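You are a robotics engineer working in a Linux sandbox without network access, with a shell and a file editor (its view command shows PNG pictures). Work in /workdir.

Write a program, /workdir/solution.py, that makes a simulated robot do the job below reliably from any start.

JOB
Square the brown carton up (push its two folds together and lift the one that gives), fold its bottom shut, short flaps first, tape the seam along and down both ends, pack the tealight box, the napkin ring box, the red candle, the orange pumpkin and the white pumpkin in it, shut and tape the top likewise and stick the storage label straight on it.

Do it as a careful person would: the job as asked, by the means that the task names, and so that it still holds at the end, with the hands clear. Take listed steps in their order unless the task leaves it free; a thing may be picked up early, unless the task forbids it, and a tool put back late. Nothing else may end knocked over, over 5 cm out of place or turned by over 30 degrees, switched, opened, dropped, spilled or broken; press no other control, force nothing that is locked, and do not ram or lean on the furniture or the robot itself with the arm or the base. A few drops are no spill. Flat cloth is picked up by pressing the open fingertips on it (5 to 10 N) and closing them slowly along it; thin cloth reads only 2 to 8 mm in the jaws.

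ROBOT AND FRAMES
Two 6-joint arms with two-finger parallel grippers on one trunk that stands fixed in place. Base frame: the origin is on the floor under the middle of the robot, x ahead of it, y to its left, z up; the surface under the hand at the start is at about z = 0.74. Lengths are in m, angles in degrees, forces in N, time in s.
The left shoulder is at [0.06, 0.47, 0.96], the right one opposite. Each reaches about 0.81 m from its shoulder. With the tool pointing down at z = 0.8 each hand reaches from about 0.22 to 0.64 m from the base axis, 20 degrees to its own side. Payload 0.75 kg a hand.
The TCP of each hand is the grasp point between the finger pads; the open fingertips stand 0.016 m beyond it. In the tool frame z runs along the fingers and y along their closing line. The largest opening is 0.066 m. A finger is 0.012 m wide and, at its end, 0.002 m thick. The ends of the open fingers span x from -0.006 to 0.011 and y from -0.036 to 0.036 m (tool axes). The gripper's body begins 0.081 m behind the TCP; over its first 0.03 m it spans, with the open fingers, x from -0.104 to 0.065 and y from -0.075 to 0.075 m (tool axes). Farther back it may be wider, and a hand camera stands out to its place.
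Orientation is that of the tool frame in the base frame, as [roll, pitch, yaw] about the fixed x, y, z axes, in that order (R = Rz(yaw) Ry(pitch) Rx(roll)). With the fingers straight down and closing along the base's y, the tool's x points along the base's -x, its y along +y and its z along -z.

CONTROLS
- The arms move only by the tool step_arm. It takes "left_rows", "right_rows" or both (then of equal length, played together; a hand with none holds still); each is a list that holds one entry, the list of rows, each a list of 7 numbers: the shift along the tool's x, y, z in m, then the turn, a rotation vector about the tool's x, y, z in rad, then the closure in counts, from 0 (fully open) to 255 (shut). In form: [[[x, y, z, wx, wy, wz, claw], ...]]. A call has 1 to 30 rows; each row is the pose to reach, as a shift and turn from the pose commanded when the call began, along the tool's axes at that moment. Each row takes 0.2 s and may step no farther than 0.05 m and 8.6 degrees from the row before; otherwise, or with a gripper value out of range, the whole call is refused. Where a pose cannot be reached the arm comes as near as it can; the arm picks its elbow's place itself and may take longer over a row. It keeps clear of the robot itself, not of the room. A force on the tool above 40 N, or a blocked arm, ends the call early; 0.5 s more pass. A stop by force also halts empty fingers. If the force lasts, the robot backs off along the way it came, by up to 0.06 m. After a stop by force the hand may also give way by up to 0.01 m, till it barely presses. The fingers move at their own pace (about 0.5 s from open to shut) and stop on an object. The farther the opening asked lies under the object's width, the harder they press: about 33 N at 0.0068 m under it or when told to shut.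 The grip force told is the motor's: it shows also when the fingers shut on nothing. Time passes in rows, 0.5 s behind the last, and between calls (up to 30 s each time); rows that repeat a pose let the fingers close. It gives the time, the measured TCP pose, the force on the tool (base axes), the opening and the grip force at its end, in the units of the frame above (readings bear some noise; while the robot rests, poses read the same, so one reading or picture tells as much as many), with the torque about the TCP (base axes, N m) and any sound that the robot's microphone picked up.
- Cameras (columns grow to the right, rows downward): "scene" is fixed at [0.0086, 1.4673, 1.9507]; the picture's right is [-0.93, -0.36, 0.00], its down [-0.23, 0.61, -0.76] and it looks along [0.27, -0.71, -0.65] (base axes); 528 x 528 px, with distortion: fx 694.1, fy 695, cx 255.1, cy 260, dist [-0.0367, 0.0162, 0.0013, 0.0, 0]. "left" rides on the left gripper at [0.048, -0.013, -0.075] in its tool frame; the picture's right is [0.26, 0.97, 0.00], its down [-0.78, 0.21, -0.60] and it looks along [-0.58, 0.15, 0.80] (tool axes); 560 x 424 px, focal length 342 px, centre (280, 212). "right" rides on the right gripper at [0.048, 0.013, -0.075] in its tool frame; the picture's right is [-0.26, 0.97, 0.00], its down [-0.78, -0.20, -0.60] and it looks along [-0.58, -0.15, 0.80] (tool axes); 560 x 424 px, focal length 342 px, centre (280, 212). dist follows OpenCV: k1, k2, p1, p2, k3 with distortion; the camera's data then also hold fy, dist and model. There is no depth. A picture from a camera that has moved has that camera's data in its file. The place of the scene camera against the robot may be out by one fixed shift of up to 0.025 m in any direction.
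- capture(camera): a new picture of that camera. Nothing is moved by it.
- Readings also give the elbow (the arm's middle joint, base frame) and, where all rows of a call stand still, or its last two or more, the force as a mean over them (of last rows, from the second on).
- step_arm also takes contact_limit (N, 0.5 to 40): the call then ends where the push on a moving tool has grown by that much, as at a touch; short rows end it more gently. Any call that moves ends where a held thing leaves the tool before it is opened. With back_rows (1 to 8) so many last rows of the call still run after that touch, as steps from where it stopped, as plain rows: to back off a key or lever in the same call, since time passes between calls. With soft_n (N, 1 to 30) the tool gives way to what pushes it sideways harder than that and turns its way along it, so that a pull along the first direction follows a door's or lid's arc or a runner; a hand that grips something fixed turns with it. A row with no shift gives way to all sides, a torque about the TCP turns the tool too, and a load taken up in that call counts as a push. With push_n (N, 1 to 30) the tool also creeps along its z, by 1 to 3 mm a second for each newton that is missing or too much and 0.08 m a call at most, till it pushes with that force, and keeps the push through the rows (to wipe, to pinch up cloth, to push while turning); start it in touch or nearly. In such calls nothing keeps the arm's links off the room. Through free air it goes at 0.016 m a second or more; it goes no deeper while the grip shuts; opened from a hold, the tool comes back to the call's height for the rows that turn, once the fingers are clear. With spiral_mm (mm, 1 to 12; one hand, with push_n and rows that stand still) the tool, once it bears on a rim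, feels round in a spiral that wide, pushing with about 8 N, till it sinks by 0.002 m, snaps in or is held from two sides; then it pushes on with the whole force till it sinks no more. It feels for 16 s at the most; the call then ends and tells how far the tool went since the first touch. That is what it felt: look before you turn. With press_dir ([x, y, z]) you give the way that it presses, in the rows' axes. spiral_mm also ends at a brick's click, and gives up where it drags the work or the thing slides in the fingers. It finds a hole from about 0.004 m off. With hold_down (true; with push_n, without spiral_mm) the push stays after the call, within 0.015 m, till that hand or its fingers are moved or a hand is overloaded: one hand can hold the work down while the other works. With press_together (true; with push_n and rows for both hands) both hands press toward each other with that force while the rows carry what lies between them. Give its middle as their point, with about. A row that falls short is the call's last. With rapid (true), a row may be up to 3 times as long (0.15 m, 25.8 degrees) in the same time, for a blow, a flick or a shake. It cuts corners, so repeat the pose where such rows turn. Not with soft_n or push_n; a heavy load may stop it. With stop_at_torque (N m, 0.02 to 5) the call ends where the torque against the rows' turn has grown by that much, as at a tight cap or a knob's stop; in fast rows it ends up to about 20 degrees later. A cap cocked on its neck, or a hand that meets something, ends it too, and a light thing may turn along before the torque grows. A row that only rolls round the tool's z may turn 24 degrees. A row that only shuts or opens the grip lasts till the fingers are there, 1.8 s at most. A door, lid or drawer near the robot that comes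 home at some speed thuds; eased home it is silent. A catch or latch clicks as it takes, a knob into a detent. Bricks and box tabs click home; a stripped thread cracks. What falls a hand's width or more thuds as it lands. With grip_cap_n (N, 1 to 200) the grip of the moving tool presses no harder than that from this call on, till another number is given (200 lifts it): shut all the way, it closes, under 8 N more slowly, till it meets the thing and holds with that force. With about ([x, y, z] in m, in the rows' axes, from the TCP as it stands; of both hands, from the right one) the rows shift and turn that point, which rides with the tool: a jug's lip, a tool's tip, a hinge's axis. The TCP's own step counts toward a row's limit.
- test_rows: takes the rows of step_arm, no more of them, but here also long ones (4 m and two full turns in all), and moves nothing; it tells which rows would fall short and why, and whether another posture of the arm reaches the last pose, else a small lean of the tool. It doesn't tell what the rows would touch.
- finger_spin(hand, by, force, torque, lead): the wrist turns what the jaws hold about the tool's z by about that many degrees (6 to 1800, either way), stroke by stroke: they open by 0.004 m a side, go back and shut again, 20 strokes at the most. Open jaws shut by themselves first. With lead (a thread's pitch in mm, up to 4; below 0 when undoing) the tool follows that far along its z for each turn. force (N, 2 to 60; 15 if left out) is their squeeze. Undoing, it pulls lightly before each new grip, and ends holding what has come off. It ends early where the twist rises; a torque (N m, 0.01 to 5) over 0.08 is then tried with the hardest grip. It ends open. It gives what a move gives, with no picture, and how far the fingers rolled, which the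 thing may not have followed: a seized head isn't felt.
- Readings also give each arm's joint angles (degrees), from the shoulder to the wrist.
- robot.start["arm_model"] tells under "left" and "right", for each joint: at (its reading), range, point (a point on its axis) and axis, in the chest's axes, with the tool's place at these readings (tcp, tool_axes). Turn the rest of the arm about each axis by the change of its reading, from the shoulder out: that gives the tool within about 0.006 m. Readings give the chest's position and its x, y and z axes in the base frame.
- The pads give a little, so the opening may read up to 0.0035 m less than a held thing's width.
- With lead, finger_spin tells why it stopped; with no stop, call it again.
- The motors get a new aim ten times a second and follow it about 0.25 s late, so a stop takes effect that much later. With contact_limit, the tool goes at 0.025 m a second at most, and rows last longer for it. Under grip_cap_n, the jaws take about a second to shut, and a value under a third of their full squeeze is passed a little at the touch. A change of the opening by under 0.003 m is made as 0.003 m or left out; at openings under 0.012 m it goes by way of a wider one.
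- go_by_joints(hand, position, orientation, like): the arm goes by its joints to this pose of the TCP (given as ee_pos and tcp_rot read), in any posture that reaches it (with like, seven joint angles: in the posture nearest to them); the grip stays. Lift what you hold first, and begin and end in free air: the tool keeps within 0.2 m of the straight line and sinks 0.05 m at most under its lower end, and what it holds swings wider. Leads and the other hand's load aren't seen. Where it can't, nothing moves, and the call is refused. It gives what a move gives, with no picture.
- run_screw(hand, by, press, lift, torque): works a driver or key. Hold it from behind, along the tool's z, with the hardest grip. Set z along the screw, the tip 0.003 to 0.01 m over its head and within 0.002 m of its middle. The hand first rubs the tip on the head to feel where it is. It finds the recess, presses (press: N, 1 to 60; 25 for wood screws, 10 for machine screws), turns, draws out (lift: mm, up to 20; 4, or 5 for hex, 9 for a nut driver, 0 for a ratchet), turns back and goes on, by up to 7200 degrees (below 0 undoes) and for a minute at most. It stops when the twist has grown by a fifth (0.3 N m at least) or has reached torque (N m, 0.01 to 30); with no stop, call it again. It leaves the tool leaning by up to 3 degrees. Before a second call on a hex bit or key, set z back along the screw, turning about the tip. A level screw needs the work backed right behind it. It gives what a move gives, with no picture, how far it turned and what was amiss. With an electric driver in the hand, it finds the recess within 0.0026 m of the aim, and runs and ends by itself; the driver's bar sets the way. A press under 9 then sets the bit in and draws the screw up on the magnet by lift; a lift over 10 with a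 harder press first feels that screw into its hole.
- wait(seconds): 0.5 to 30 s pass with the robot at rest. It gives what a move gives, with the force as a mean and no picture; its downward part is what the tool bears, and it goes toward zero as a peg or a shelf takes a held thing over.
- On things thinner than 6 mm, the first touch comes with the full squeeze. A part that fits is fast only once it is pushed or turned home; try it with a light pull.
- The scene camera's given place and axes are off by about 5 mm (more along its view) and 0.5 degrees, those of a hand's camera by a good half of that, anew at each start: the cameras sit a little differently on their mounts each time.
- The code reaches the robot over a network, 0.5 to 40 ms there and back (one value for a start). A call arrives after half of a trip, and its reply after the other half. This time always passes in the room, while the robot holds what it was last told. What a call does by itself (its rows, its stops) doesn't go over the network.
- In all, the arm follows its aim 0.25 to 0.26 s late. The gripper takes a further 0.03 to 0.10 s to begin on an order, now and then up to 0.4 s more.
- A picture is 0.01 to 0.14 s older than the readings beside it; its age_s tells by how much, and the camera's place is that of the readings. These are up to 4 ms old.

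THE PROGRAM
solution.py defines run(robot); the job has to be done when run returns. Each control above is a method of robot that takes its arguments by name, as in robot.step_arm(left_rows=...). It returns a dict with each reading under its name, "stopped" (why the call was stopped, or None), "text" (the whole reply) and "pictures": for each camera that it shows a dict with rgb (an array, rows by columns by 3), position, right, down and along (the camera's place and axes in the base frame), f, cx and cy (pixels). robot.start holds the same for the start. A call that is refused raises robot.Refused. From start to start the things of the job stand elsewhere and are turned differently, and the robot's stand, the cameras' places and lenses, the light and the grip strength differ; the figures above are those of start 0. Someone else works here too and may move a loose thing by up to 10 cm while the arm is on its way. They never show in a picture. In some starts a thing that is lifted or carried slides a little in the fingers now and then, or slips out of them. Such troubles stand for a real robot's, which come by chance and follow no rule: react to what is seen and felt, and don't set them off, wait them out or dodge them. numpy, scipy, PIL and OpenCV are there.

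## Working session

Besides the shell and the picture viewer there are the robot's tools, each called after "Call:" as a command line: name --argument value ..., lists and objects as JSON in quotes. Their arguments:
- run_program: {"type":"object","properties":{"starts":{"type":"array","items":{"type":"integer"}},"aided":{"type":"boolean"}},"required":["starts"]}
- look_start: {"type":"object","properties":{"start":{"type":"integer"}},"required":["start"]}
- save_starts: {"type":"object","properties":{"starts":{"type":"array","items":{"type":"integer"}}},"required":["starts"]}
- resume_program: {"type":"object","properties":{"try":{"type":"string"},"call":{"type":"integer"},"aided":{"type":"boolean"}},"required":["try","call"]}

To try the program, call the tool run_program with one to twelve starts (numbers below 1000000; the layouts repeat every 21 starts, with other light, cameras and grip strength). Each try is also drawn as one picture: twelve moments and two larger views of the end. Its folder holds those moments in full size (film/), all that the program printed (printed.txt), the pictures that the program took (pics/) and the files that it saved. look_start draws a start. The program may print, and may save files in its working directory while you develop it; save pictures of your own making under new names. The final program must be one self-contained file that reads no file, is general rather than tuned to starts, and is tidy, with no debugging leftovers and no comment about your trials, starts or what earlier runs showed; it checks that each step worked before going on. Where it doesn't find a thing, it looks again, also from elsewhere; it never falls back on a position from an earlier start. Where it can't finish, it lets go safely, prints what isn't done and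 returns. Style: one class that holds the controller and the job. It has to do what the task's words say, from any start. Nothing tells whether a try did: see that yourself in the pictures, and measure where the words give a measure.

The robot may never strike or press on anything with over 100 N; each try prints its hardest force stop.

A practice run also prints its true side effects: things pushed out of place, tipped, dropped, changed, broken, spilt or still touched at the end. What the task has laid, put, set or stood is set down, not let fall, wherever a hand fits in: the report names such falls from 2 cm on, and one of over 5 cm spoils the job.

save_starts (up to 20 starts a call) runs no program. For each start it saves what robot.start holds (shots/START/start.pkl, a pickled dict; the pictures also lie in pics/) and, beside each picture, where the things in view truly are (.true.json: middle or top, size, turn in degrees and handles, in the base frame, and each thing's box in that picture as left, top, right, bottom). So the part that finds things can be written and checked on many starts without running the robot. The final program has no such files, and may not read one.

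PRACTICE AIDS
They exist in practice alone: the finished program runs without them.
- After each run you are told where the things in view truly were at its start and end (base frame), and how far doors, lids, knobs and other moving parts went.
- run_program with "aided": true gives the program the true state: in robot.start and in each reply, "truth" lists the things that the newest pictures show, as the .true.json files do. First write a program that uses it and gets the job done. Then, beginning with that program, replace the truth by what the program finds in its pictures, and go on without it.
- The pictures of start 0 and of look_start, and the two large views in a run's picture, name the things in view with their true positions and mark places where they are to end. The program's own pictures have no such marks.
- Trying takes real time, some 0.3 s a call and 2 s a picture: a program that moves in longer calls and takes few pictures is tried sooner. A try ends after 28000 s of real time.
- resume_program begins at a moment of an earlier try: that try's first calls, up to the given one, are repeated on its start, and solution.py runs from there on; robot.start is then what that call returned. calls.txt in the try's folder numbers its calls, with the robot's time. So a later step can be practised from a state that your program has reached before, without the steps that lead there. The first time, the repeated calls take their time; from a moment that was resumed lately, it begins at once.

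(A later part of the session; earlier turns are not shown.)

```bash
cd /workdir && cat src/15_plan.py src/35_things.py src/50_tape.py src/90_job.py
```

```text
    # ---------------------------------------------------------------- planning moves

    def room(self, *without):
        """Solids of the furniture, the loose things and the carton, but for those named."""
        solids = [] if "table" in without else [block(np.eye(4), [0, -1, 0], [1.2, 1, TABLE])]
        solids += self.fixtures
        for name, frame in self.things.items():
            if name not in without:
                solids += thing_solids(name, frame)
        return solids + ([] if "carton" in without or not self.carton else carton_solids(self.carton))

    def margin(self, hand, q, solids, width=0.066):
        """How far an arm, its hand and what it holds keep from solids in a posture."""
        arm = self.arms[hand]
        joints, tool = arm_chain(hand, q + arm.offsets)[0], self.tool_at(hand, q)
        points = [apply(tool, HAND_POINTS), apply(tool, finger_points(width))]
        if arm.holds:
            points += [apply(frame, block_points(-half[[0, -2, -1]], half[[0, -2, -1]], 0.025))
                       for frame, half in thing_solids(arm.holds, tool @ arm.grip)]
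        return min(clearance(np.vstack(points), solids), clearance(np.linspace(joints[2], joints[3], 12), solids, 0.09) - 0.04)

    def route(self, hand, target):
        """Postures by way of which an arm gets to a target posture clear of everything."""
        start = self.arms[hand].goal
        behind = block(pose([0.69, 0.1, TABLE], turn(Y, 38)), [0, -0.45, 0.12], [0.2, 0.45, 0.45])
        groups = [self.room(), self.arm_solids(OTHER[hand]), [behind]]
        needs = [min(0.03, self.margin(hand, start, solids), self.margin(hand, target, solids)) - 0.004 for solids in groups]
        for tried in range(400):
            pulls = self.dice.uniform(0, min(1.0, 0.15 + tried / 30), (2, 1)) * [self.dice.uniform(), 1, 1, 0, 0, 0]
            ends = np.array([start, target])
            vias = ends + pulls * (np.radians([5, -25, 80, 0, 0, 0]) - ends) + self.dice.normal(0, min(0.6, tried / 100), (2, 6))
            route = [*vias, target] if tried else [target]
            steps = stages([start, *route], 0.4)
            if all(in_range(q, 0.01) and q[2] > 0.25 for q in route) and all(
                    self.margin(hand, q, solids) > need for q in self.dice.permutation(steps) for solids, need in zip(groups, needs)):
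                return route
        raise Unfinished(f"the {hand} arm finds no free way")

    def travel(self, hand, q):
        self.swing(**{hand: self.route(hand, q)})

    def follow(self, hand, q, path):
        """Postures along a path of poses, beginning with q at the first; None if the arm cannot follow."""
        try:
            return self.track({hand: q}, {hand: path}, 0.15, 50, 0.03)[hand]
        except Unfinished:
            return None

    def best(self, hand, path_of, options, solids, width=0.066, enough=0.015):
        """The option whose path a hand can follow with most room, the earlier ones being preferred.

        Gives the option, the posture to begin in and the room; None if there is no path to follow.
        """
        best, top = None, -np.inf
        for rank, option in enumerate(options):
            liking = -0.005 * rank / len(options)
            if top > enough + liking - 1e-4:
                break
            path = path_of(*option)
            if not all(self.postures(hand, tool) for tool in path):
                continue
            for q in self.postures(hand, path[0]):
                chain = self.follow(hand, q, path)
                if chain:
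                    room = min(self.margin(hand, step, solids, width) for step in chain)
                    straight = max(0, 0.3 - min(abs(step[4]) for step in chain))
                    merit = min(room, enough) + liking - straight / 40 - 1e-6 * np.abs(q - self.arms[hand].goal).sum()
                    if merit > top:
                        best, top = SimpleNamespace(option=option, path=path, posture=q, room=room), merit
        return best

    def plan(self, hand, path_of, options=((),), solids=(), width=0.066):
        """Like best, where the job cannot go on without a path."""
        found = self.best(hand, path_of, options, solids, width)
        if found is None or found.room < -0.012:
            raise Unfinished(f"the {hand} hand has no {'room' if found else 'reach'} for its {path_of.__name__}")
        self.say("plan", hand, path_of.__name__, found.option, round(found.room * 1e3))
        return found

    def begin(self, hand, path_of, options=((),), solids=(), width=0.066):
        """Plan a path and bring the hand to its beginning."""
        found = self.plan(hand, path_of, options, solids, width)
        self.travel(hand, found.posture)
        return found

    def rest(self, *hands):
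        for hand in hands:
            self.travel(hand, np.radians(REST))

    def aim_camera(self, hand, target, bearing=0, slope=55, distance=0.35):
        """Bring a hand's camera to face a target, from a bearing beside the way to its shoulder."""
        arm = self.arms[hand]
        home = unit((SHOULDER[hand] - target) * [1, 1, 0])
        solids = self.room() + self.arm_solids(OTHER[hand])
        choices = []
        for aside, lower, farther, roll in itertools.product((0, -20, 20, -40, 40), (0, -12, 12), (0, 0.06), range(0, 360, 45)):
            way = turn(Z, bearing + aside) @ turn(np.cross(home, Z), slope - lower) @ home
            tool = pose(target + (distance + farther) * way, aim(-way, home) @ turn(Z, roll)) @ inverse(arm.mount)
            choices += [(np.abs(q - arm.goal).sum() + abs(aside) / 8 + abs(lower) / 6 + 30 * farther, q)
                        for q in self.postures(hand, tool, 0.1)]
        for _, q in sorted(choices, key=lambda choice: choice[0]):
            if self.margin(hand, q, solids) > 0.035:
                return self.travel(hand, q)
        raise Unfinished(f"the {hand} camera cannot be brought to face {np.round(target, 2)}")

    def view_of(self, hand, target, *where):
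        self.aim_camera(hand, target, *where)
        self.pause(0.5)
        return self.look(hand)

    # ---------------------------------------------------------------- taking things

    def recognise(self, name, views, near=None):
        """Note where a thing lies, if the views show it clearly."""
        frame, match = self.spot(name, views, near)
        frame, quality = self.fit_thing(name, views, frame)
        self.report_thing(name, frame, match, quality)
        if match > LEAST_MATCH.get(name, 0.4) and quality > 0.25:
            self.things[name] = frame
            return True
        return False

    def locate(self, hand, name):
        """Look for a thing where it was last seen, then from other sides, then all over the table."""
        last = self.things.get(name)
        views = []
        for where in ((0, 62, 0.3), (35, 55, 0.38), (-35, 55, 0.38)) if last is not None else ():
            views.append(self.view_of(hand, apply(last, SHAPES[name][-1][1].mean(0)), *where))
            if self.recognise(name, views, last):
                return
        self.rest(OTHER[hand])
        views = [self.view_of(hand, np.array([x, -SIDE[hand] * y, TABLE]), 0, 62, 0.4)
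                 for x, y in ((0.35, 0.45), (0.58, 0.42), (0.58, 0.15), (0.35, 0.15))]
        if not self.recognise(name, views):
            raise Unfinished(f"the {name} is not to be seen")

    def come_to(self, hand, name, approach):
        """Find a thing and approach it, again if it has moved meanwhile; gives the plan that approach() made."""
        for _ in range(3):
            self.locate(hand, name)
            plan = approach()
            self.settle(hand)
            frame, quality = self.fit_thing(name, [self.look(hand)], self.things[name])
            self.report_thing(name, frame, 0, quality)
            if quality > 0.25 and gap(frame, self.things[name])[0] < 0.008:
                return plan
        raise Unfinished(f"the {name} does not stay where it is seen")

    def grasp(self, hand, name, force, widths):
        """Shut a hand on a thing, which has to be within these widths."""
        arm = self.arms[hand]
        self.claw(6, force, **{hand: SHUT})
        self.say("grasp", name, arm.width, self.reply[f"{hand}_finger_force"])
        if not widths[0] < arm.width < widths[1]:
            self.claw(**{hand: OPEN})
            raise Unfinished(f"the fingers miss the {name}")
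        arm.holds, arm.grip = name, inverse(self.tool(hand)) @ self.things.pop(name)

    def release(self, hand, width=0.066):
        """Open a hand, and note where what it held now lies."""
        arm = self.arms[hand]
        frame = self.tool(hand) @ arm.grip
        self.things[arm.holds] = pose([*frame[:2, 3], TABLE + REST_HEIGHT[arm.holds]], aim(Z, frame[:3, 1]))
        arm.holds, arm.load, arm.point = None, None, TIP * Z
        self.claw(3, 200, **{hand: closure(width)})

    # ---------------------------------------------------------------- taping

    @staticmethod
    def gun_lift(place, grip, last, first):
        """Tool poses that take the gun off the table, rolled on edge first so that its weight cannot twist it in the pads."""
        edge = pose([0, -0.04, -0.029])
        rolled = [place @ edge @ pose(rotation=turn(X, angle)) @ inverse(edge) @ grip for angle in np.linspace(first, last, 3)]
        return [*rolled, pose(0.16 * Z) @ rolled[-1]]

    def at_roller(self, y, z, lean):
        """Pose of the right hand from which the gun hangs with its roller at a place in the plane of the seam."""
        rotation = turn(X, -lean) @ np.column_stack([-Z, -Y, -X])
        return self.carton.frame @ at_tip([0, y, z], rotation, ROLLER) @ inverse(self.arms["right"].grip)

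    def fetch_gun(self):
        arm = self.arms["right"]

        def lift(*rolls):
            return self.gun_lift(place, GUN_GRIP, *rolls)

        def take(last, first):
            grip = self.things[GUN] @ pose(rotation=turn(X, first)) @ GUN_GRIP
            return [grip @ pose(-0.07 * Z), grip, *self.gun_lift(self.things[GUN], GUN_GRIP, last, first)[1:]]

        arm.claw, arm.point = OPEN, TIP * Z
        plan = self.come_to("right", GUN, lambda: self.begin("right", take, GUN_ROLLS, self.room(GUN)))
        self.move(0.06, exact=True, right=plan.path[1])
        place = self.things[GUN]
        if self.gun_place is None:
            self.gun_place = place
        self.grasp("right", GUN, 200, (0.017, 0.027))
        arm.grip = inverse(GUN_GRIP)
        arm.load, arm.point = (0.35, apply(arm.grip, [0.128, 0.01, 0])), apply(arm.grip, ROLLER)
        rolls = [(last, first) for last, first in GUN_ROLLS if last <= plan.option[0] and first == plan.option[1]]
        self.move(0.06, 30, right=self.plan("right", lift, rolls, self.room("table")).path[1:])
        self.report_gun()

    def return_gun(self):
        def lay(*rolls):
            return self.gun_lift(pose(0.001 * Z) @ self.gun_place, inverse(self.arms["right"].grip), *rolls)[::-1]

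        path = self.begin("right", lay, GUN_ROLLS, self.room("table")).path
        self.move(0.08, exact=True, right=blend(*path[:2], 0.9))
        self.move(0.04, 30, right=path[1:])
        self.release("right")
        self.move(right=path[-1] @ pose(-0.07 * Z))
        self.gun_place = None

    def measure_gun(self):
        """Show the gun to the left camera, to learn just how it hangs in the right hand."""
        arm = self.arms["right"]

        def show(y):
            return [self.at_roller(y, TABLE + 0.29 - self.carton.frame[2, 3], 0)]

        self.begin("right", show, [(-0.17,), (-0.12,)])
        frame = self.tool("right") @ arm.grip
        views = [self.view_of("left", apply(frame, 0.1 * X), bearing, 15, 0.33) for bearing in (-30, 10)]
        frame, quality = max((self.fit_thing(GUN, views, frame @ GUN_GRIP @ pose(rotation=turn(Y, twist)) @ inverse(GUN_GRIP),
                                             (0.006, 0.002, 0.005, 0.03, 0.07, 0.02)) for twist in (0, -12, 12)), key=lambda fit: fit[1])
        self.report_gun(frame, quality, views)
        if quality < 0.25:
            raise Unfinished("the tape gun does not hang as it should")
        arm.grip = inverse(self.tool("right")) @ frame
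        arm.point = apply(arm.grip, ROLLER)

    def tape_seam(self):
        """Lay the tape up one end, along the seam and down the other end, while the left hand holds the flaps shut."""
        arm = self.arms["right"]
        if not arm.holds:
            self.fetch_gun()
        self.measure_gun()
        self.see_carton(("left", "left"), skew=0.5, flaps=(5, 1, 5, 1))
        box = self.carton.frame
        top = CREASE[0] + CARD / 2
        over, beside = top + ROLLER_RADIUS, HALF[1] + CARD / 2 + ROLLER_RADIUS
        heights = np.linspace(0.01, top - 0.007, 5)

        def roll(first, last):
            return [self.at_roller(*station) for station in (
                (-beside - 0.025, 0.03, 0), (-beside, 0.01, first), (-beside, over, first), (-0.1, over, 0), (0, over, 0), (0.11, over, 0),
                (beside, top, last), (beside, 0.01, last), (beside + 0.03, 0.01, last - 10), (beside + 0.02, 0.1, 10), (0, 0.12, 0))]

        def bear(x, y, bearing, lean):
            return [box @ at_tip([x, y, top + z], turn(Z, bearing) @ turn(Y, lean) @ aim(-Z, -Y)) for z in (0.072 if x == 0 else 0.03, 0.005)]

        def hold(path):
            self.move(exact=True, left=path[0])
            self.move(0.03, left=path[1])
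            self.press(left=-14 * Z)
            self.st("hold")
            if abs(self.tip("left")[2] - box[2, 3] - top - 0.004) > 0.008:
                raise Unfinished("the flaps do not close under the left hand")

        plan = self.begin("right", roll, list(itertools.product((-40, -25, -10), (60, 50, 40, 30))), self.room("carton", "table"), 0.022)
        first, last = plan.option
        self.arms["left"].claw, self.arms["left"].point = OPEN, TIP * Z
        hold(self.begin("left", bear, [(0, 0.06, 90, lean) for lean in (40, 30, 50)]).path)
        self.set_roller(-beside, 0.03, 0, Y, 0.015, learn=True)
        laid = [self.stamp(-beside, z, first, Y) for z in heights]
        self.stamp(-beside + 0.0035, over - 0.0035, first / 2, unit(Y - Z), (5,))
        self.set_roller(-0.115, over, 0, -Z, 0.012, learn=True)
        laid += self.roll_along(np.linspace(-0.115, -0.01, 7), over)
        swept = sum([self.arm_solids("right", q) for q in self.follow("right", arm.goal, plan.path[4:])[::3]], [])
        aside = self.plan("left", bear, list(itertools.product([0.06], (0.05, 0.08), (45, 30, 15), (50, 60))), swept, 0.03)
        self.move(0.06, pushes={"left": 0 * Z}, left=self.shifted("left", 0.025 * Z))
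        self.arms["left"].claw = closure(0.03)
        hold(aside.path)
        laid += self.roll_along(np.linspace(0.008, 0.108, 7), over)
        self.stamp(0.115, over, 0, -Z, (7,))
        self.stamp(beside - 0.0035, over - 0.0035, last / 2, unit(-Y - Z), (5,))
        laid += [self.stamp(beside, z, last, -Y) for z in heights[::-1]]
        self.say("laid", np.array(laid, int))
        self.heard = ""
        self.press(right=0 * Z)
        self.move(0.08, right=plan.path[-3:])
        self.move(0.06, pushes={"left": 0 * Z}, left=self.shifted("left", 0.05 * Z))
        self.carton.upper[:] = 90
        if "snap" not in self.heard:
            raise Unfinished("the tape is not cut")

    def roller_miss(self, most):
        """How far the roller is from where it is meant to be, in the carton's axes."""
        miss = (self.tip("right") - apply(self.goal("right"), self.arms["right"].point)) @ self.carton.frame[:3, :3]
        if np.linalg.norm(miss) > most:
            raise Unfinished("the roller runs off its way")
        return miss

    def set_roller(self, y, z, lean, way, clear=0.005, learn=False):
        """Lift the roller off and set it lightly on another place; the touch may also teach just where it is in the hand."""
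        arm, way = self.arms["right"], self.carton.frame[:3, :3] @ way
        off = self.shifted("right", -0.005 * unit(arm.push)) if arm.push.any() else self.goal("right")
        self.move(0.05, exact=True, pushes={"right": 0 * Z}, right=off)
        self.move(0.05, exact=True, right=pose(-clear * way) @ self.at_roller(y, z, lean))
        self.move(0.02, pushes={"right": 2 * way}, right=self.at_roller(y, z, lean))
        if learn:
            self.press(right=(2.2 - 1.5 * way[2]) * way)
            beyond = self.carton.frame[:3, :3] @ self.roller_miss(0.02) @ way
            self.report_gun(tag="learn")
            arm.grip = inverse(self.tool("right")) @ pose((0.001 - beyond) * way) @ self.tool("right") @ arm.grip
            arm.point = apply(arm.grip, ROLLER)

    def stamp(self, y, z, lean, way, forces=(4.5, 5.5, 6.5)):
        """Press the tape on at one place, no harder than it takes to hear it come off the roll."""
        self.heard = ""
        self.set_roller(y, z, lean, way)
        for force in forces:
            self.press(right=force * self.carton.frame[:3, :3] @ way)
            self.report_gun(tag=force)
            self.roller_miss(0.03)
            if "rip" in self.heard:
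                return True
        return False

    def roll_along(self, places, z):
        """Roll along the seam; tell for each stretch whether tape was heard coming off the roll."""
        laid, drag = [], 0.0
        for y in places:
            self.heard = ""
            self.move(0.04, pushes={"right": self.carton.frame[:3, :3] @ [0, drag, -7.5]}, right=[self.at_roller(y, z, 0)] * 2)
            self.report_gun(tag=round(drag, 1))
            drag = np.clip(drag - 100 * self.roller_miss(0.022)[1], 1, 3)
            laid.append("rip" in self.heard)
        return laid

    # ---------------------------------------------------------------- the job

    def take_stock(self, views=None):
        """Calibrate the arms and find everything on the table."""
        views = views or self.survey()
        self.balance_colours(views)
        self.table_edge = self.find_table_edge(views)
        self.carton = self.fit_carton(views, lying_carton(self.spot_flat_carton(views), 2), 0.004, 1, 0, 0)[0]
        for name in (GUN, LABEL) + ITEMS:
            self.things[name] = self.fit_thing(name, views, self.spot(name, views)[0])[0]
        self.fixtures.append(block(self.things[LABEL], [-0.034, -0.061, -0.075], [0.086, 0.061, 0]))
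```

```bash
cd /workdir && cat src/40_carton.py
```

```text
    # ---------------------------------------------------------------- the carton

    def see_carton(self, hands=HANDS, **doubts):
        """Look at the carton from two sides and bring its state up to date."""
        middle = self.carton.frame[:3, 3]
        for bearings in ((-35, 25), (25, -25)):
            views = [self.view_of(hand, middle + 0.02 * Z, bearing, 50, 0.37) for hand, bearing in zip(hands, bearings)]
            carton, quality = self.fit_carton(views, self.carton, **doubts)
            if quality < GOOD_FIT:
                for dx, dy in itertools.product(np.linspace(-0.1, 0.1, 6), repeat=2):
                    moved = carton_at(pose([dx, dy, 0]) @ self.carton.frame, self.carton.skew, self.carton.upper, self.carton.lower)
                    carton, quality = max((carton, quality), self.fit_carton(views, moved, **{**doubts, "shift": 0.015, "yaw": 8}),
                                          key=lambda fit: fit[1])
            carton, quality = self.fit_carton(views, carton, **{**doubts, "shift": 0.003, "yaw": 1})
            self.report_carton(carton, quality, views)
            if quality > FAIR_FIT:
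                self.carton = carton
                return views
        raise Unfinished("the carton is not as it should be")

    def floor(self):
        """Frame on the table under the lower wall of the lying carton."""
        return self.carton.frame @ inverse(lying_carton(np.eye(4), self.carton.skew + 90).frame)

    @staticmethod
    def at_fold(floor, hand, point, lean=0):
        """Pose of a hand at a fold.

        The left bears on it with both fingertips; the right with one, while the other lies on top and sets its height.
        """
        rotation = turn(X, -24 - lean) @ aim(-Z, X) if hand == "left" else turn(X, 12 + lean) @ aim(-Z, Y)
        return floor @ at_tip(point, rotation, FOLD_TIP[hand])

    def plan_folds(self, floor):
        """Where along its folds the hands have most room to take the flat carton: that place, and their plans."""
        def reach_down(hand, along):
            return [self.at_fold(floor, hand, [along, FOLD[hand] - SIDE[hand] * 0.011, height]) for height in (0.1, 0)]

        found = []
        for along in (0, 0.02, -0.02, 0.04, -0.04):
            plans = {hand: self.best(hand, reach_down, [(hand, along * share)], self.room("table", "carton"), FOLD_JAWS[hand])
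                     for hand, share in zip(HANDS, (0.4, 1))}
            if all(plans.values()):
                found.append((min(0.008, *[plan.room for plan in plans.values()]) - abs(along) / 20, plans))
        return max(found, key=lambda entry: entry[0], default=(-1, None))

    def make_room(self):
        """Slide the flat carton a little if there is no room for the fingers beside its folds."""
        floor = self.floor()
        if self.plan_folds(floor)[0] > 0.001:
            return
        outline = block_points([-0.142, FOLD["right"], 0.01], [0.142, FOLD["left"], 0.01], 0.02)
        best = (-np.inf, None)
        for dx, dy, yaw in itertools.product((0, -0.03, 0.03), np.arange(-0.06, 0.061, 0.02), (0, -12, 12)):
            moved = floor @ pose([dx, dy - 0.085, 0], turn(Z, yaw)) @ pose([0, 0.085, 0])
            effort = (np.hypot(dx, dy) + abs(yaw) / 300) / 25
            if (0.008 - effort > best[0] and apply(moved, -0.085 * Y)[0] > self.table_edge + 0.1
                    and clearance(apply(moved, outline), self.room("table", "carton")) > 0.004):
                best = max(best, (self.plan_folds(moved)[0] - effort, moved), key=lambda entry: entry[0])
        if best[0] < self.plan_folds(floor)[0]:
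            return

        def slide(hand, lean):
            spot = np.array([0, -0.085 - 0.14 * SIDE[hand], 0.012])
            jaws = unit(np.cross(apply(inverse(floor), SHOULDER[hand]) - spot, Z))
            touch = at_tip(spot, turn(jaws, -lean) @ aim(-Z, jaws))
            return [pose(0.06 * Z) @ floor @ touch, floor @ touch, best[1] @ touch, pose(0.06 * Z) @ best[1] @ touch]

        paths = {hand: self.begin(hand, slide, [(hand, lean) for lean in (25, 40, 55)], self.room("table", "carton")).path
                 for hand in HANDS}
        for stage, force in ((1, 0), (1, 5), (2, 5), (2, 0), (3, 0)):
            self.move(0.04, pushes={hand: -force * Z for hand in HANDS}, **{hand: paths[hand][stage] for hand in HANDS})
        self.carton = lying_carton(best[1], 2)
        self.see_carton(skew=0, flaps=0)

    def square_up(self):
        """Push the folds together, lift the right one and bend the walls past square, so that they stay so."""
        self.see_carton(flaps=0)
        self.make_room()
        floor = self.floor()
        plans = self.plan_folds(floor)[1]
        if not plans:
            raise Unfinished("the carton's folds are out of reach")
        level = {hand: 0.0 for hand in HANDS}
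        inward = np.clip(floor[1, 3] - 0.02, 0, 0.11)

        def place(hand, y, z, lean=0):
            return self.at_fold(floor, hand, [plans[hand].option[1], y, level[hand] + z], lean)

        def beside(out, *heights):
            return {hand: place(hand, FOLD[hand] - SIDE[hand] * out, z) for hand, z in zip(HANDS, heights)}

        def squeeze(force):
            return {hand: SIDE[hand] * force * floor[:3, 1] for hand in HANDS}

        def bend(force, *stations):
            paths = {hand: [] for hand in HANDS}
            for opening, tilt, corner in stations:
                corner -= np.interp(opening + tilt, [42, 90], [0, inward])
                left = corner * Y + turn(X, tilt) @ [0, 0.24, 0] + Z * min(0.005, tilt / 1000 - 0.003)
                right = corner * Y - turn(X, tilt - opening) @ [0, 0.171, 0] + 0.001 * Z
                paths["left"].append(place("left", *left[1:], tilt / 3))
                paths["right"].append(place("right", *right[1:], min(opening / 6, 7) + tilt * 0.95))
            self.move(0.05, pushes=squeeze(force), **paths)
            off = np.linalg.norm(left - right) - np.linalg.norm((self.tip("left") - self.tip("right")) @ floor[:3, 1:3])
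            self.st(f"bend {off * 1e3:.0f}")
            if force > 2 and abs(off) > 0.014:
                raise Unfinished("the carton's fold " + ("slips from the fingers" if off > 0 else "does not give"))

        for hand in HANDS:
            self.arms[hand].point, self.arms[hand].claw = FOLD_TIP[hand], closure(FOLD_JAWS[hand])
            self.travel(hand, plans[hand].posture)
        self.move(0.08, exact=True, **beside(0.011, 0.017, 0.02))
        self.feel(-Z, 0.04, *HANDS)
        level = {hand: self.tip(hand)[2] - floor[2, 3] for hand in HANDS}
        self.say("level", level); self.st("felt")
        self.move(0.02, **beside(0.011, 0.002, 0.003))
        self.move(0.02, **beside(0.0, 0.002, 0.003))
        self.move(0.01, pushes=squeeze(4), **beside(0.0, -0.003, 0.003))
        self.st("pinch")
        for force, opening in ((4, 9), (8, 9), (12, 9), (12, 13), (9, 20), (6, 30), (4, 42)):
            bend(force, *[(opening, 0, -0.12)] * 2)
        bend(3, (55, 0, -0.12), (62, 10, -0.118), (70, 25, -0.11), (80, 32, -0.1))
        bend(3, (90, 40, -0.09), (105, 48, -0.07), (120, 54, -0.05), (132, 59, -0.034))
        self.pause(7)
        bend(1.5, (125, 50, -0.05), (115, 40, -0.07), (105, 25, -0.09))
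        bend(0.5, (97, 10, -0.1), (88, 8, -0.1))
        self.move(0.05, pushes=squeeze(0), left=self.shifted("left", floor[:3, :3] @ [0, 0.05, 0.07]),
                  right=self.shifted("right", floor[:3, :3] @ [0, -0.08, 0.02]))
        self.claw(1, right=OPEN)
        self.carton = lying_carton(floor @ pose((0.01 - inward) * Y), 88)
        self.see_carton(skew=8, flaps=0)
        if abs(self.carton.skew) > 25:
            raise Unfinished("the carton does not stay square")

    def work_place(self):
        """Where on the table the standing carton is clear of things and within both hands' reach."""
        outline = block_points([-0.09, -0.125, 0.03], [0.09, 0.125, 0.03], 0.02)
        solids = self.room("table", "carton")

        def cost(place):
            x, y, yaw = place
            frame = pose([x, y, TABLE], turn(Z, yaw))
            beyond = [np.linalg.norm(apply(frame, wrist) - SHOULDER[hand]) - 0.575 for hand, wrist in FAR_WRISTS]
            beyond += [1.5 * (0.045 - clearance(apply(frame, outline), solids)), max(self.table_edge + 0.125, 0.35) - x]
            return (np.maximum(beyond, 0) ** 2).sum() + 1e-6 * (yaw - 30) ** 2 + 1e-3 * ((x - 0.38) ** 2 + (y + 0.02) ** 2)

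        x, y, yaw = min(itertools.product(np.arange(0.32, 0.48, 0.01), np.arange(-0.12, 0.14, 0.01), range(20, 55, 5)), key=cost)
        self.say("work place", x, y, yaw, np.sqrt(cost((x, y, yaw))))
        return pose([x, y, TABLE], turn(Z, yaw))

    def tip_carton(self, height, angle, grips):
        """Clamp the carton by its end walls and set it down at the work place, turned about its seam to an angle.

        height is that of its middle then; grips lists the places on the walls, as x and z, to choose from.
        The fingertips meet the walls nearly end on, for only their pads grip card.
        """
        start, end = self.carton.frame, self.work_place() @ pose(height * Z, turn(Y, angle))
        lifted, over = [pose((TABLE + 0.195 - frame[2, 3]) * Z) @ frame for frame in (start, end)]
        frames = [start, lifted, blend(lifted, over, 0.5), over, pose(0.012 * Z) @ end, pose(-0.001 * Z) @ end]

        def clamp(hand, grip, lean, roll):
            wall = inverse(start) @ wall_frame(self.carton, 2 + int(SIDE[hand]))
            out = wall[:3, 0]
            jaws = turn(out, roll) @ unit(np.cross(out, start[2, :3]))
            touch = at_tip(apply(wall, [CARD / 2, SIDE[hand] * grip[0], grip[1]]), turn(jaws, lean) @ aim(-out, jaws))
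            return [start @ touch @ pose(-0.025 * Z), *[frame @ touch for frame in frames], end @ touch @ pose(-0.025 * Z)]

        def choices(hand, grip):
            rolls = [roll for roll in range(-90, 91, 15)
                     if abs(grip[1]) + 0.033 * abs((turn(Y, roll) @ start[2, :3])[0]) < CREASE[1] - 0.01]
            return hand, clamp, list(itertools.product([hand], [grip], (9, -5), rolls)), self.room("carton")

        def room(grip):
            plans = [self.best(*choices(hand, grip)) for hand in HANDS]
            return min(0.008, *[plan.room if plan else -1 for plan in plans])

        def squeeze(frame, force):
            return {hand: SIDE[hand] * force * frame[:3, 1] for hand in HANDS}

        grip, paths = max(grips, key=room), {}
        for hand in HANDS:
            self.arms[hand].point, self.arms[hand].claw = TIP * Z, OPEN
            paths[hand] = self.begin(*choices(hand, grip)).path
        self.settle(*HANDS)
        self.move(0.04, **{hand: paths[hand][1] for hand in HANDS})
        self.press(**squeeze(start, 5.5))
        for stage, frame in enumerate(frames[1:], 2):
            self.st("carry")
            if abs(np.linalg.norm(self.tip("left") - self.tip("right")) - 2 * HALF[1] - CARD) > 0.015:
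                raise Unfinished("the carton is not between the hands")
            self.move(0.06, 30, pushes=squeeze(frame, 5.5), **{hand: paths[hand][stage] for hand in HANDS})
        self.carton.frame = end
        self.press(**squeeze(end, 0))
        self.move(0.05, **{hand: paths[hand][-1] for hand in HANDS})
        self.st("down")

    def stand_up(self):
        """Stand the lying carton at the work place with its bottom up."""
        self.tip_carton(CREASE[0] + FLAP, 0, [(0.02, 0), (0.035, 0)])

    def turn_over(self):
        """Lay the carton on its side, and from there on its taped bottom."""
        self.see_carton(skew=1, flaps=0)
        self.tip_carton(HALF[0] + CARD / 2, 90, [(-0.02, 0), (-0.035, 0)])
        self.see_carton(skew=0, flaps=0)
        self.tip_carton(CREASE[0] + CARD / 2, 180, [(0.035, -0.03), (0.042, -0.035)])
        self.carton = carton_at(self.carton.frame @ pose(rotation=turn(Y, 180)), lower=(90, 90, 90, 90))

    def fold_short_flaps(self):
        """Fold both short flaps at once, well past level, so that they stay nearly shut."""
        self.see_carton(skew=6)
        square = carton_at(self.carton.frame @ pose(rotation=turn(Z, self.carton.skew / 2)))
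        first = self.carton.upper[1::2].min()
        angles = [first - 12, *np.linspace(first, 121, 7)]

        def flap(hand, angle):
            return flap_frame(square, 2 + int(SIDE[hand]), angle)

        def fold(hand, flattest):
            path = [at_tip(apply(flap(hand, angle), [np.interp(angle, [60, 110], [0.003, 0.0055]), 0, np.interp(angle, [60, 133], [0.06, 0.045])]),
                           flap(hand, 0)[:3, :3] @ turn(Y, np.interp(angle, [95 - flattest, 60, 90, 133], [flattest, 35, 30, 22])) @ aim(-Z, -Y))
                    for angle in angles]
            return [path[0] @ pose(-0.015 * Z), *path, pose(0.1 * Z) @ path[-1] @ pose(rotation=turn(Y, -15))]

        paths = {}
        for hand in HANDS:
            self.arms[hand].point, self.arms[hand].claw = TIP * Z, OPEN
            paths[hand] = self.begin(hand, fold, [(hand, 82), (hand, 76)]).path
        self.move(0.08, exact=True, **{hand: paths[hand][1] for hand in HANDS})
        for stage, angle in enumerate(angles[1:], 2):
            self.move(0.045, pushes={hand: -min((angle - first) / 9, 4) * flap(hand, angle)[:3, 0] for hand in HANDS},
                      **{hand: paths[hand][stage] for hand in HANDS})
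            self.st(f"short {angle:.0f}")
        self.pause(9)
        self.move(0.08, pushes={hand: 0 * Z for hand in HANDS}, **{hand: paths[hand][-1] for hand in HANDS})
        self.carton = carton_at(square.frame, 0, (0, 78, 0, 78), self.carton.lower)
        self.see_carton(flaps=(3, 10, 3, 10))
        if self.carton.upper[1::2].min() < 65:
            raise Unfinished("the short flaps do not stay down")

    def fold_long_flaps(self):
        """Hold the short flaps down with one hand and fold the long ones over them by pressing on their corners."""
        carton = self.carton

        def wedge(lean):
            return [carton.frame @ at_tip([x, 0, CREASE[1] + z], turn(X, lean) @ turn(Y, tilt) @ aim(-Z, Y))
                    for x, z, tilt in ((-0.03, 0.125, -35), (0.002, 0.06, -18), (0.002, 0.03, -12), (0.002, -0.015, -10))]

        def on_corner(hand, side, skew, angle, above=0.0):
            end, aside = -SIDE[hand], -0.002 * side
            corner = apply(inverse(carton.frame) @ flap_frame(carton, side, angle), FLAP * Z) + [aside, 0.118 * end, above + 0.002]
            return carton.frame @ at_tip(corner, turn(Z, skew) @ turn(X, 18 * end) @ aim(-end * Y, -end * Z), FINGER_BACK * [1, end, 1])

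        def press(hand, side, skew):
            first = carton.upper[side]
            path = [on_corner(hand, side, skew, *stage) for stage in ((first, 0.04), (first,), (60,), (89,), (70,), (55,), (55, 0.035))]
            return [*path, path[-1] @ pose(-0.07 * Z)]

        def prepare(hand, side):
            self.arms[hand].claw, self.arms[hand].point = 250, FINGER_BACK * [1, -SIDE[hand], 1]
            plans[hand] = self.begin(hand, press, [(hand, side, skew) for skew in (0, -15, 15, -30, 30)], self.room("carton"), 0)
            self.move(0.08, exact=True, **{hand: on_corner(*plans[hand].option, carton.upper[side], 0.008)})

        def fold(hand, *angles):
            side = plans[hand].option[1]
            for angle in [angle for angle in angles if angle > carton.upper[side] - 8]:
                short = (self.tool(hand) - self.goal(hand))[2, 3]
                force = np.clip(200 * short - self.arms[hand].push[2], 4, 9) + 3 * (angle > 85) if angle > 30 else 5
                self.move(0.035, pushes={hand: -force * Z}, **{hand: on_corner(*plans[hand].option, angle)})
                carton.upper[side] = angle
                self.st(f"long {angle} {force:.1f}")

        def leave(hand):
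            self.move(0.06, pushes={hand: 0 * Z}, **{hand: plans[hand].path[-4:-2]})
            self.move(**{hand: plans[hand].path[-2:]})

        leans, plans = [(lean,) for lean in (0, 4, -4)], {}
        second = "right" if self.best("right", wedge, leans, ()) else "left"
        first = OTHER[second]
        hold = self.begin(second, wedge, leans).path
        prepare(first, 0)
        self.move(0.08, exact=True, **{second: hold[1:3]})
        self.move(0.04, **{second: hold[3]})
        fold(first, 0, 15, 30, 45)
        self.move(0.08, **{second: hold[2::-1]})
        fold(first, 56, 67, 78, 89)
        prepare(second, 2)
        fold(second, 0, 15, 30, 36)
        leave(first)
        fold(second, 45, 56, 67, 78, 89)
        self.pause(14)
        leave(second)
        for arm in self.arms.values():
            arm.point, arm.claw = TIP * Z, OPEN
        carton.upper[:] = 52, 88, 52, 88
        self.see_carton(skew=1, flaps=(10, 2, 10, 2))
        if self.carton.upper[::2].min() < 35:
            raise Unfinished("the long flaps do not stay folded")
```

```bash
cd /workdir && cat dev/h.py dev/go.py dev/sim.py dev/sim_stubs.py dev/s.sh dev/off.py dev/ed.py
```

```text
import sys, os, pickle, time
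sys.path.insert(0,'/workdir/dev')
from job import *
np.set_printoptions(precision=4,suppress=True,linewidth=200)
DRY=[]
class Proxy:
    def __init__(s,r): s.r=r; s.n=0; s.start=r.start; s.Refused=r.Refused; s.T={}; s.fresh=set(); s.up(r.start)
    def up(s,x):
        s.fresh=set()
        for t in x.get('truth',[]) or []:
            n=t['name'].replace('brown carton ',''); s.T[n]=t; s.fresh.add(n)
    def __getattr__(s,k):
        f=getattr(s.r,k)
        def g(**a):
            x=f(**a); s.n+=1; s.up(x)
            extra=[l for l in x['text'].split('\n') if not l.startswith(('time:','left_','right_','chest','taken','stops so far','stopped in','heard: rip')) and 'joints allow' not in l]
            if x.get('stopped') or extra: print(f'[{s.n}] !! {k}',x.get('stopped'),extra)
            return x
        return g
class Dev(CartonPacker):
    def __init__(self,robot,state=None):
        if state is None: super().__init__(Proxy(robot))
        else:
            d=pickle.load(open(state if state[0]=='/' else '/workdir/runs/'+state+'.pkl','rb')); n=d.pop('_n'); T=d.pop('_T')
            self.__dict__.update(d); self.robot=Proxy(robot); self.robot.n=n; self.robot.T={**T,**self.robot.T}; self.heard=''
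            fresh=CartonPacker(robot) if 'left_joint angles' in robot.start else None
            for h in HANDS:
                for k,v in fresh.arms[h].__dict__.items(): self.arms[h].__dict__.setdefault(k,v)
            for k,v in fresh.__dict__.items(): self.__dict__.setdefault(k,v)
            if 'time' in robot.start: print('resumed',n,self.reply['time'],robot.start['time'])
        os.makedirs('v',exist_ok=True)
    def say(self,*a): print(f'[{self.robot.n} {self.reply["time"]:.0f}s]',*[round(float(x),4) if isinstance(x,(float,np.floating)) else x for x in a],flush=True)
    def note(self,reply):
        super().note(reply)
        with open('log.pk','ab') as f: pickle.dump({h:(self.robot.n,reply['time'],a.sent,a.read,a.goal,a.push,np.array(reply[h+'_force']),np.array(reply[h+'_moment']),a.width) for h,a in self.arms.items()},f)
        return reply
    def mark(self,name):
        self.note(self.robot.wait(seconds=0.5))
        d={k:v for k,v in self.__dict__.items() if k!='robot'}; d['_n']=self.robot.n; d['_T']=self.robot.T
        pickle.dump(d,open(name+'.pkl','wb')); self.say('MARK',name)
    def look(self,hand,tag=''):
        v=super().look(hand); v.truth={k:self.robot.T[k] for k in self.robot.fresh}; v.tools={h:self.tool(h) for h in HANDS}; v.n=self.robot.n
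        pickle.dump(v,open(f'v/{self.robot.n:04d}_{hand}{tag}.pkl','wb')); cv2.imwrite(f'v/{self.robot.n:04d}_{hand}{tag}.jpg',v.rgb[...,::-1])
        return v
    def report_carton(self,c,q,views):
        T=self.robot.T; e=''
        if 'left wall' in T and 'right wall' in T:
            B=true_box(self,0); e='err %s y%.1f'%(((c.frame-B)[:3,3]*1e3).round(),(np.degrees(np.arctan2(-c.frame[0,1],c.frame[1,1])-np.arctan2(B[1,0],B[0,0]))+90)%180-90)
        self.say('carton q%.2f'%q,e,'skew %.1f'%c.skew,c.upper.round()); self.st('',''); pickle.dump((self.carton,c,[v.n for v in views]),open(f'v/{self.robot.n:04d}.fit','wb'))
        for v in views: cv2.imwrite(f'v/{v.n:04d}_fit.jpg',draw(v,carton_solids(c)))
    def report_thing(self,name,frame,match,q):
        t=self.robot.T.get({GUN:'red tape gun',LABEL:'storage label'}.get(name,name)); e=''
        if t: e=((frame[:3,3]-np.array(t['handles'][0] if name==GUN else t['centre']))*1e3).round(),'y%.0f'%((np.degrees(np.arctan2(frame[1,0],frame[0,0]))-t['yaw']+45)%90-45)
        self.say('see',name,'m%.2f q%.2f'%(match,q),*e)
    def report_gun(self,frame=None,q=0,views=(),tag=''):
        arm=self.arms['right']; G=self.tool('right')@arm.grip; g=self.robot.T.get('red tape gun'); B=self.carton.frame
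        if frame is not None:
            D=inverse(G)@frame; self.say('gun fit q%.2f'%q,(D[:3,3]*1e3).round(),np.degrees(rotvec(D[:3,:3])).round(1)); G=frame
            for v in views:
                im=np.ascontiguousarray(v.rgb[...,::-1]); im[~v.clear]//=2
                for _,p in SHAPES[GUN]+[(0,lathe([(.012,-.025),(.012,.025)],ROLLER[:2]))]: cv2.polylines(im,[cv2.convexHull(project(v,apply(G,p))[0].round().astype(np.int32))],True,(255,255,0))
                cv2.imwrite(f'v/{v.n:04d}_fit.jpg',im)
        e=''
        if g:
            hd=np.array(g['handles'][0]); d=G[:3,:3].T@(np.array(g['centre'])-hd); T=self.robot.T
            sw=np.cross(unit([.0934,.017,0]),unit(d)); ro=hd+G[:3,:3]@cv2.Rodrigues(sw)[0]@[.237,-.032,0]
            e='true',(apply(inverse(true_box(self,0)),ro)*1e3).round().astype(int),'sw',np.degrees(sw[1:]).round().astype(int),'C',((true_box(self,0)-B)[:3,3]@B[:3,:3]*1e3).round().astype(int)
        self.say(tag,(apply(inverse(B)@G,ROLLER)*1e3).round().astype(int),*e,'w%.1f'%(arm.width*1e3),self.heard.replace('heard: ',''))
    def snap(self,tag=''):
        p=self.robot.capture(camera='scene')['pictures']['scene']; cv2.imwrite(f'v/{self.robot.n:04d}_scene{tag}.jpg',p['rgb'][...,::-1])
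    def st(self,tag='',hands='lr'):
        T=self.robot.T; F=self.robot.fresh
        a=' '.join(''.join(w[0] for w in n.split())+f'={T[n]["now"]:.1f}' for n in sorted(F) if 'now' in T[n] and abs(T[n]['now'])>0.6 and n!='back wall' and not(n=='left wall' and 'right wall' in F))
        c=T['brown carton'] if 'brown carton' in F else None
        self.say(tag,a,'C(%d %d %d y%d t%d)'%(*np.round(np.array(c['centre'])*1e3),c['yaw'],c['tilt']) if c else '',*['|%s e%d,%d,%d F%.1f,%.1f,%.0f w%.1f'%(h[0],*np.round((self.tool(h)-self.goal(h))[:3,3]*1e3),*self.felt(h),self.arms[h].width*1e3) for h in HANDS if h[0] in hands])

def readlog(run):
    out=[]
    with open(f'/workdir/runs/{run}/log.pk','rb') as f:
        while True:
            try: out.append(pickle.load(f))
            except EOFError: return out
def true_box(J,off=(-0.001,0.005,0)):
    T=J.robot.T; l,r=np.array(T['left wall']['centre']),np.array(T['right wall']['centre']); d=l-r
    return pose((l+r)/2+off,turn(Z,np.degrees(np.arctan2(-d[0],d[1]))))

def draw(v,solids):
    im=np.ascontiguousarray(v.rgb[...,::-1]); im[~v.clear]//=2
    P=np.vstack([apply(f,corners(-h,h)) for f,h in solids]); l,t=along_lines(P,np.vstack([BLOCK_EDGES+k for k in range(0,len(P),8)]),.006)
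    S=P[l[:,0]]*(1-t)+P[l[:,1]]*t
    for c,r in project(v,S[~hidden(v.frame[:3,3],S,solids)])[0].round().astype(int):
        if 0<=c<560 and 0<=r<424: im[r,c]=(255,255,0)
    return im
"""go.py STATE step step ...  -> writes solution.py"""
import sys,build; build.write()
st=sys.argv[1]; steps=sys.argv[2:]
open('/workdir/solution.py','w').write(f'''import sys; sys.path.insert(0,'/workdir/dev')
from h import *
def run(robot):
    J=Dev(robot{'' if st=='-' else ','+repr(st)})
    for s in {steps!r}:
        exec(s if '.' in s else 'J.'+s+('' if '(' in s else '()'))
        if '.' not in s: J.mark(s.split('(')[0]+('2' if os.path.exists(s.split('(')[0]+'.pkl') else ''))
''')
"""kinematic run of job steps with ideal perception: sim.py [-v] layouts... ; STEPS env = comma list"""
import sys,os,io,contextlib,traceback; sys.path.insert(0,'/workdir/dev')
from views import *
class Fake:
    class Refused(Exception): pass
    def __init__(s): s.start=pickle.load(open('/workdir/shots/5/start.pkl','rb')); s.t=0; s.n=0
    def rep(s):
        s.n+=1; d=dict(time=s.t,stopped=None,text='heard: rip snap')
        for k,a in s.J.arms.items():
            T=arm_chain(k,a.goal)[2]
            d.update({k+'_ee_pos':T[:3,3],k+'_tcp_rot':Rotation.from_matrix(T[:3,:3]).as_euler('xyz',degrees=True),k+'_joint angles':np.degrees(np.insert(a.goal,2,0)),k+'_width':max(0.066*(1-a.claw/255),getattr(s.J,'fake_width',0) if a.claw==255 else 0),k+'_force':np.zeros(3),k+'_finger_force':0})
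        return d
    def step_arm(s,**k):
        for n,r in k.items():
            if n.endswith('_rows') and n!='back_rows':
                r=np.array(r[0]); P=[np.eye(4)]+[small_motion(x[:3],x[3:6]) for x in r]; m=len(r)
                g=np.array([gap(a,b) for a,b in zip(P,P[1:])]).max(0)
                assert g[0]<.15 and g[1]<25.8,g
        s.t+=0.2*m+.5; return s.rep()
    def wait(s,seconds): s.t+=seconds; return s.rep()
    def go_by_joints(s,**k): return s.rep()
class Sim(CartonPacker):
    def __init__(s,L):
        R=Fake(); R.J=s; super().__init__(R); s.worst={}
        for h in HANDS: s.jump(h,np.radians(SURVEY[0]))
        s.table_edge=L['edge']; s.carton=lying_carton(L['flat'],2); s.things={k:L[k] for k in SHAPES}
        s.fixtures.append(block(s.things[LABEL], [-0.034, -0.061, -0.075], [0.086, 0.061, 0])); s.gun_home=L[GUN]
    def say(s,*a):
        print(*[round(float(x),3) if isinstance(x,(float,np.floating)) else x for x in a])
        if a[0]=='plan' and a[4]<4: s.worst[a[2]]=min(a[4],s.worst.get(a[2],99))
        if a[0]=='work place': s.worst['wp']='%.2f,%.2f,%d'%a[1:4]
    def st(s,*a): pass
    def see_carton(s,hands=HANDS,**k):
        for h,b in zip(hands,(-35,25)): s.aim_camera(h,s.carton.frame[:3,3]+.02*Z,b,50,.37)
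        return []
    def look(s,h): return None
    def play(s,tracks,*a,**k):
        super().play(tracks,*a,**k)
        m=s.margin('left',s.arms['left'].goal,s.arm_solids('right'),s.arms['left'].width)
        if m<.004: print('ARMS',round(m*1e3)); s.worst['arms_'+s.step]=min(round(m*1e3),s.worst.get('arms_'+s.step,99))
exec(open('/workdir/dev/sim_stubs.py').read())
def layout(n):
    f=f'/workdir/dev/cal/layout{n}.pkl'
    if not os.path.exists(f):
        J,V,T=cal([r for r in RUNS if r.endswith(f'start{n}')][0]); L={k:true_frame(T,k) for k in list(SHAPES)+['flat']}; L[GUN]=L[GUN]@pose(-.006*X); L['edge']=J.find_table_edge(V); pickle.dump(L,open(f,'wb'))
    return pickle.load(open(f,'rb'))
def one(n):
    out=io.StringIO(); t=time.time(); J=Sim(layout(n)); res='ok'
    with contextlib.redirect_stdout(out):
        try:
            for J.step in os.environ.get('STEPS',ALL).split(';'): print('##',J.step); eval('J.'+J.step+('' if '(' in J.step else '()'))
        except Unfinished as e: res=f'FAIL {J.step}: {e}'; traceback.print_exc(-3,file=out)
    return (out.getvalue() if '-v' in sys.argv else '')+f'{n} {res} t={J.robot.t:.0f} calls={J.robot.n} cpu={time.time()-t:.0f} {J.worst}'
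if __name__=='__main__':
    from multiprocessing import Pool
    for r in Pool(2).imap(one,[int(a) for a in sys.argv[1:] if a[0]!='-'] or [int(r.split('start')[1]) for r in RUNS]): print(r)
ALL='square_up;stand_up;fold_short_flaps;fold_long_flaps;tape_seam;return_gun;turn_over;fold_short_flaps;fold_long_flaps;tape_seam;return_gun'
def feel(s,way,most,*hands): s.move(**{h:s.shifted(h,way*most*.4) for h in hands})
Sim.feel=feel
Sim.report_thing=Sim.report_gun=lambda *a,**k:0
Sim.spot=lambda s,name,views,near=None,*a:(near,2)
Sim.fit_thing=lambda s,name,views,frame,*a:(frame,.6)
def grasp(s,hand,name,force,widths): s.fake_width=np.mean(widths); CartonPacker.grasp(s,hand,name,force,widths)
Sim.grasp=grasp
#!/bin/bash
# s.sh 'regex of plan names' [layouts]   (env STEPS)
p=$1; shift
OMP_NUM_THREADS=1 python3 /workdir/dev/sim.py -v "$@" 2>&1| grep -E "^plan \w+ ($p)| ok |FAIL|ARMS|Error|job.py.*line.*ZZZ" | tr '\n' ';' | sed 's/plan //g; s/right //g; s/left //g; s/np.float64//g; s/, /,/g; s/};/}\n/g'
"""offline copy of a checkpoint, on the kinematic fake robot"""
import sys; sys.path.insert(0,'/workdir/dev')
from sim import *
def state(name,fit=None):
    J=Sim(layout(5)); R=J.robot; d=pickle.load(open('/workdir/runs/'+name+'.pkl','rb')); d.pop('_n'); J.T=d.pop('_T')
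    for h in HANDS:
        for k,v in J.arms[h].__dict__.items(): d['arms'][h].__dict__.setdefault(k,v)
    J.__dict__.update(d); J.step='x'
    if fit: J.carton=pickle.load(open('/workdir/runs/'+fit+'.fit','rb'))[1]
    return J
def sub(f,a,b):
    f='/workdir/'+(f if '/' in f else 'src/'+[n for n in __import__('os').listdir('/workdir/src') if n.startswith(f)][0])
    s=open(f).read(); assert s.count(a)==1,(f,a,s.count(a)); open(f,'w').write(s.replace(a,b))
def between(f,a,b,new):
    """replace from the start of a up to (not including) b; b None = end"""
    f='/workdir/'+(f if '/' in f else 'src/'+[n for n in __import__('os').listdir('/workdir/src') if n.startswith(f)][0])
    s=open(f).read(); assert s.count(a)==1,(f,a,s.count(a)); i=s.index(a); j=s.index(b,i+1) if b else len(s); open(f,'w').write(s[:i]+new+s[j:])
```

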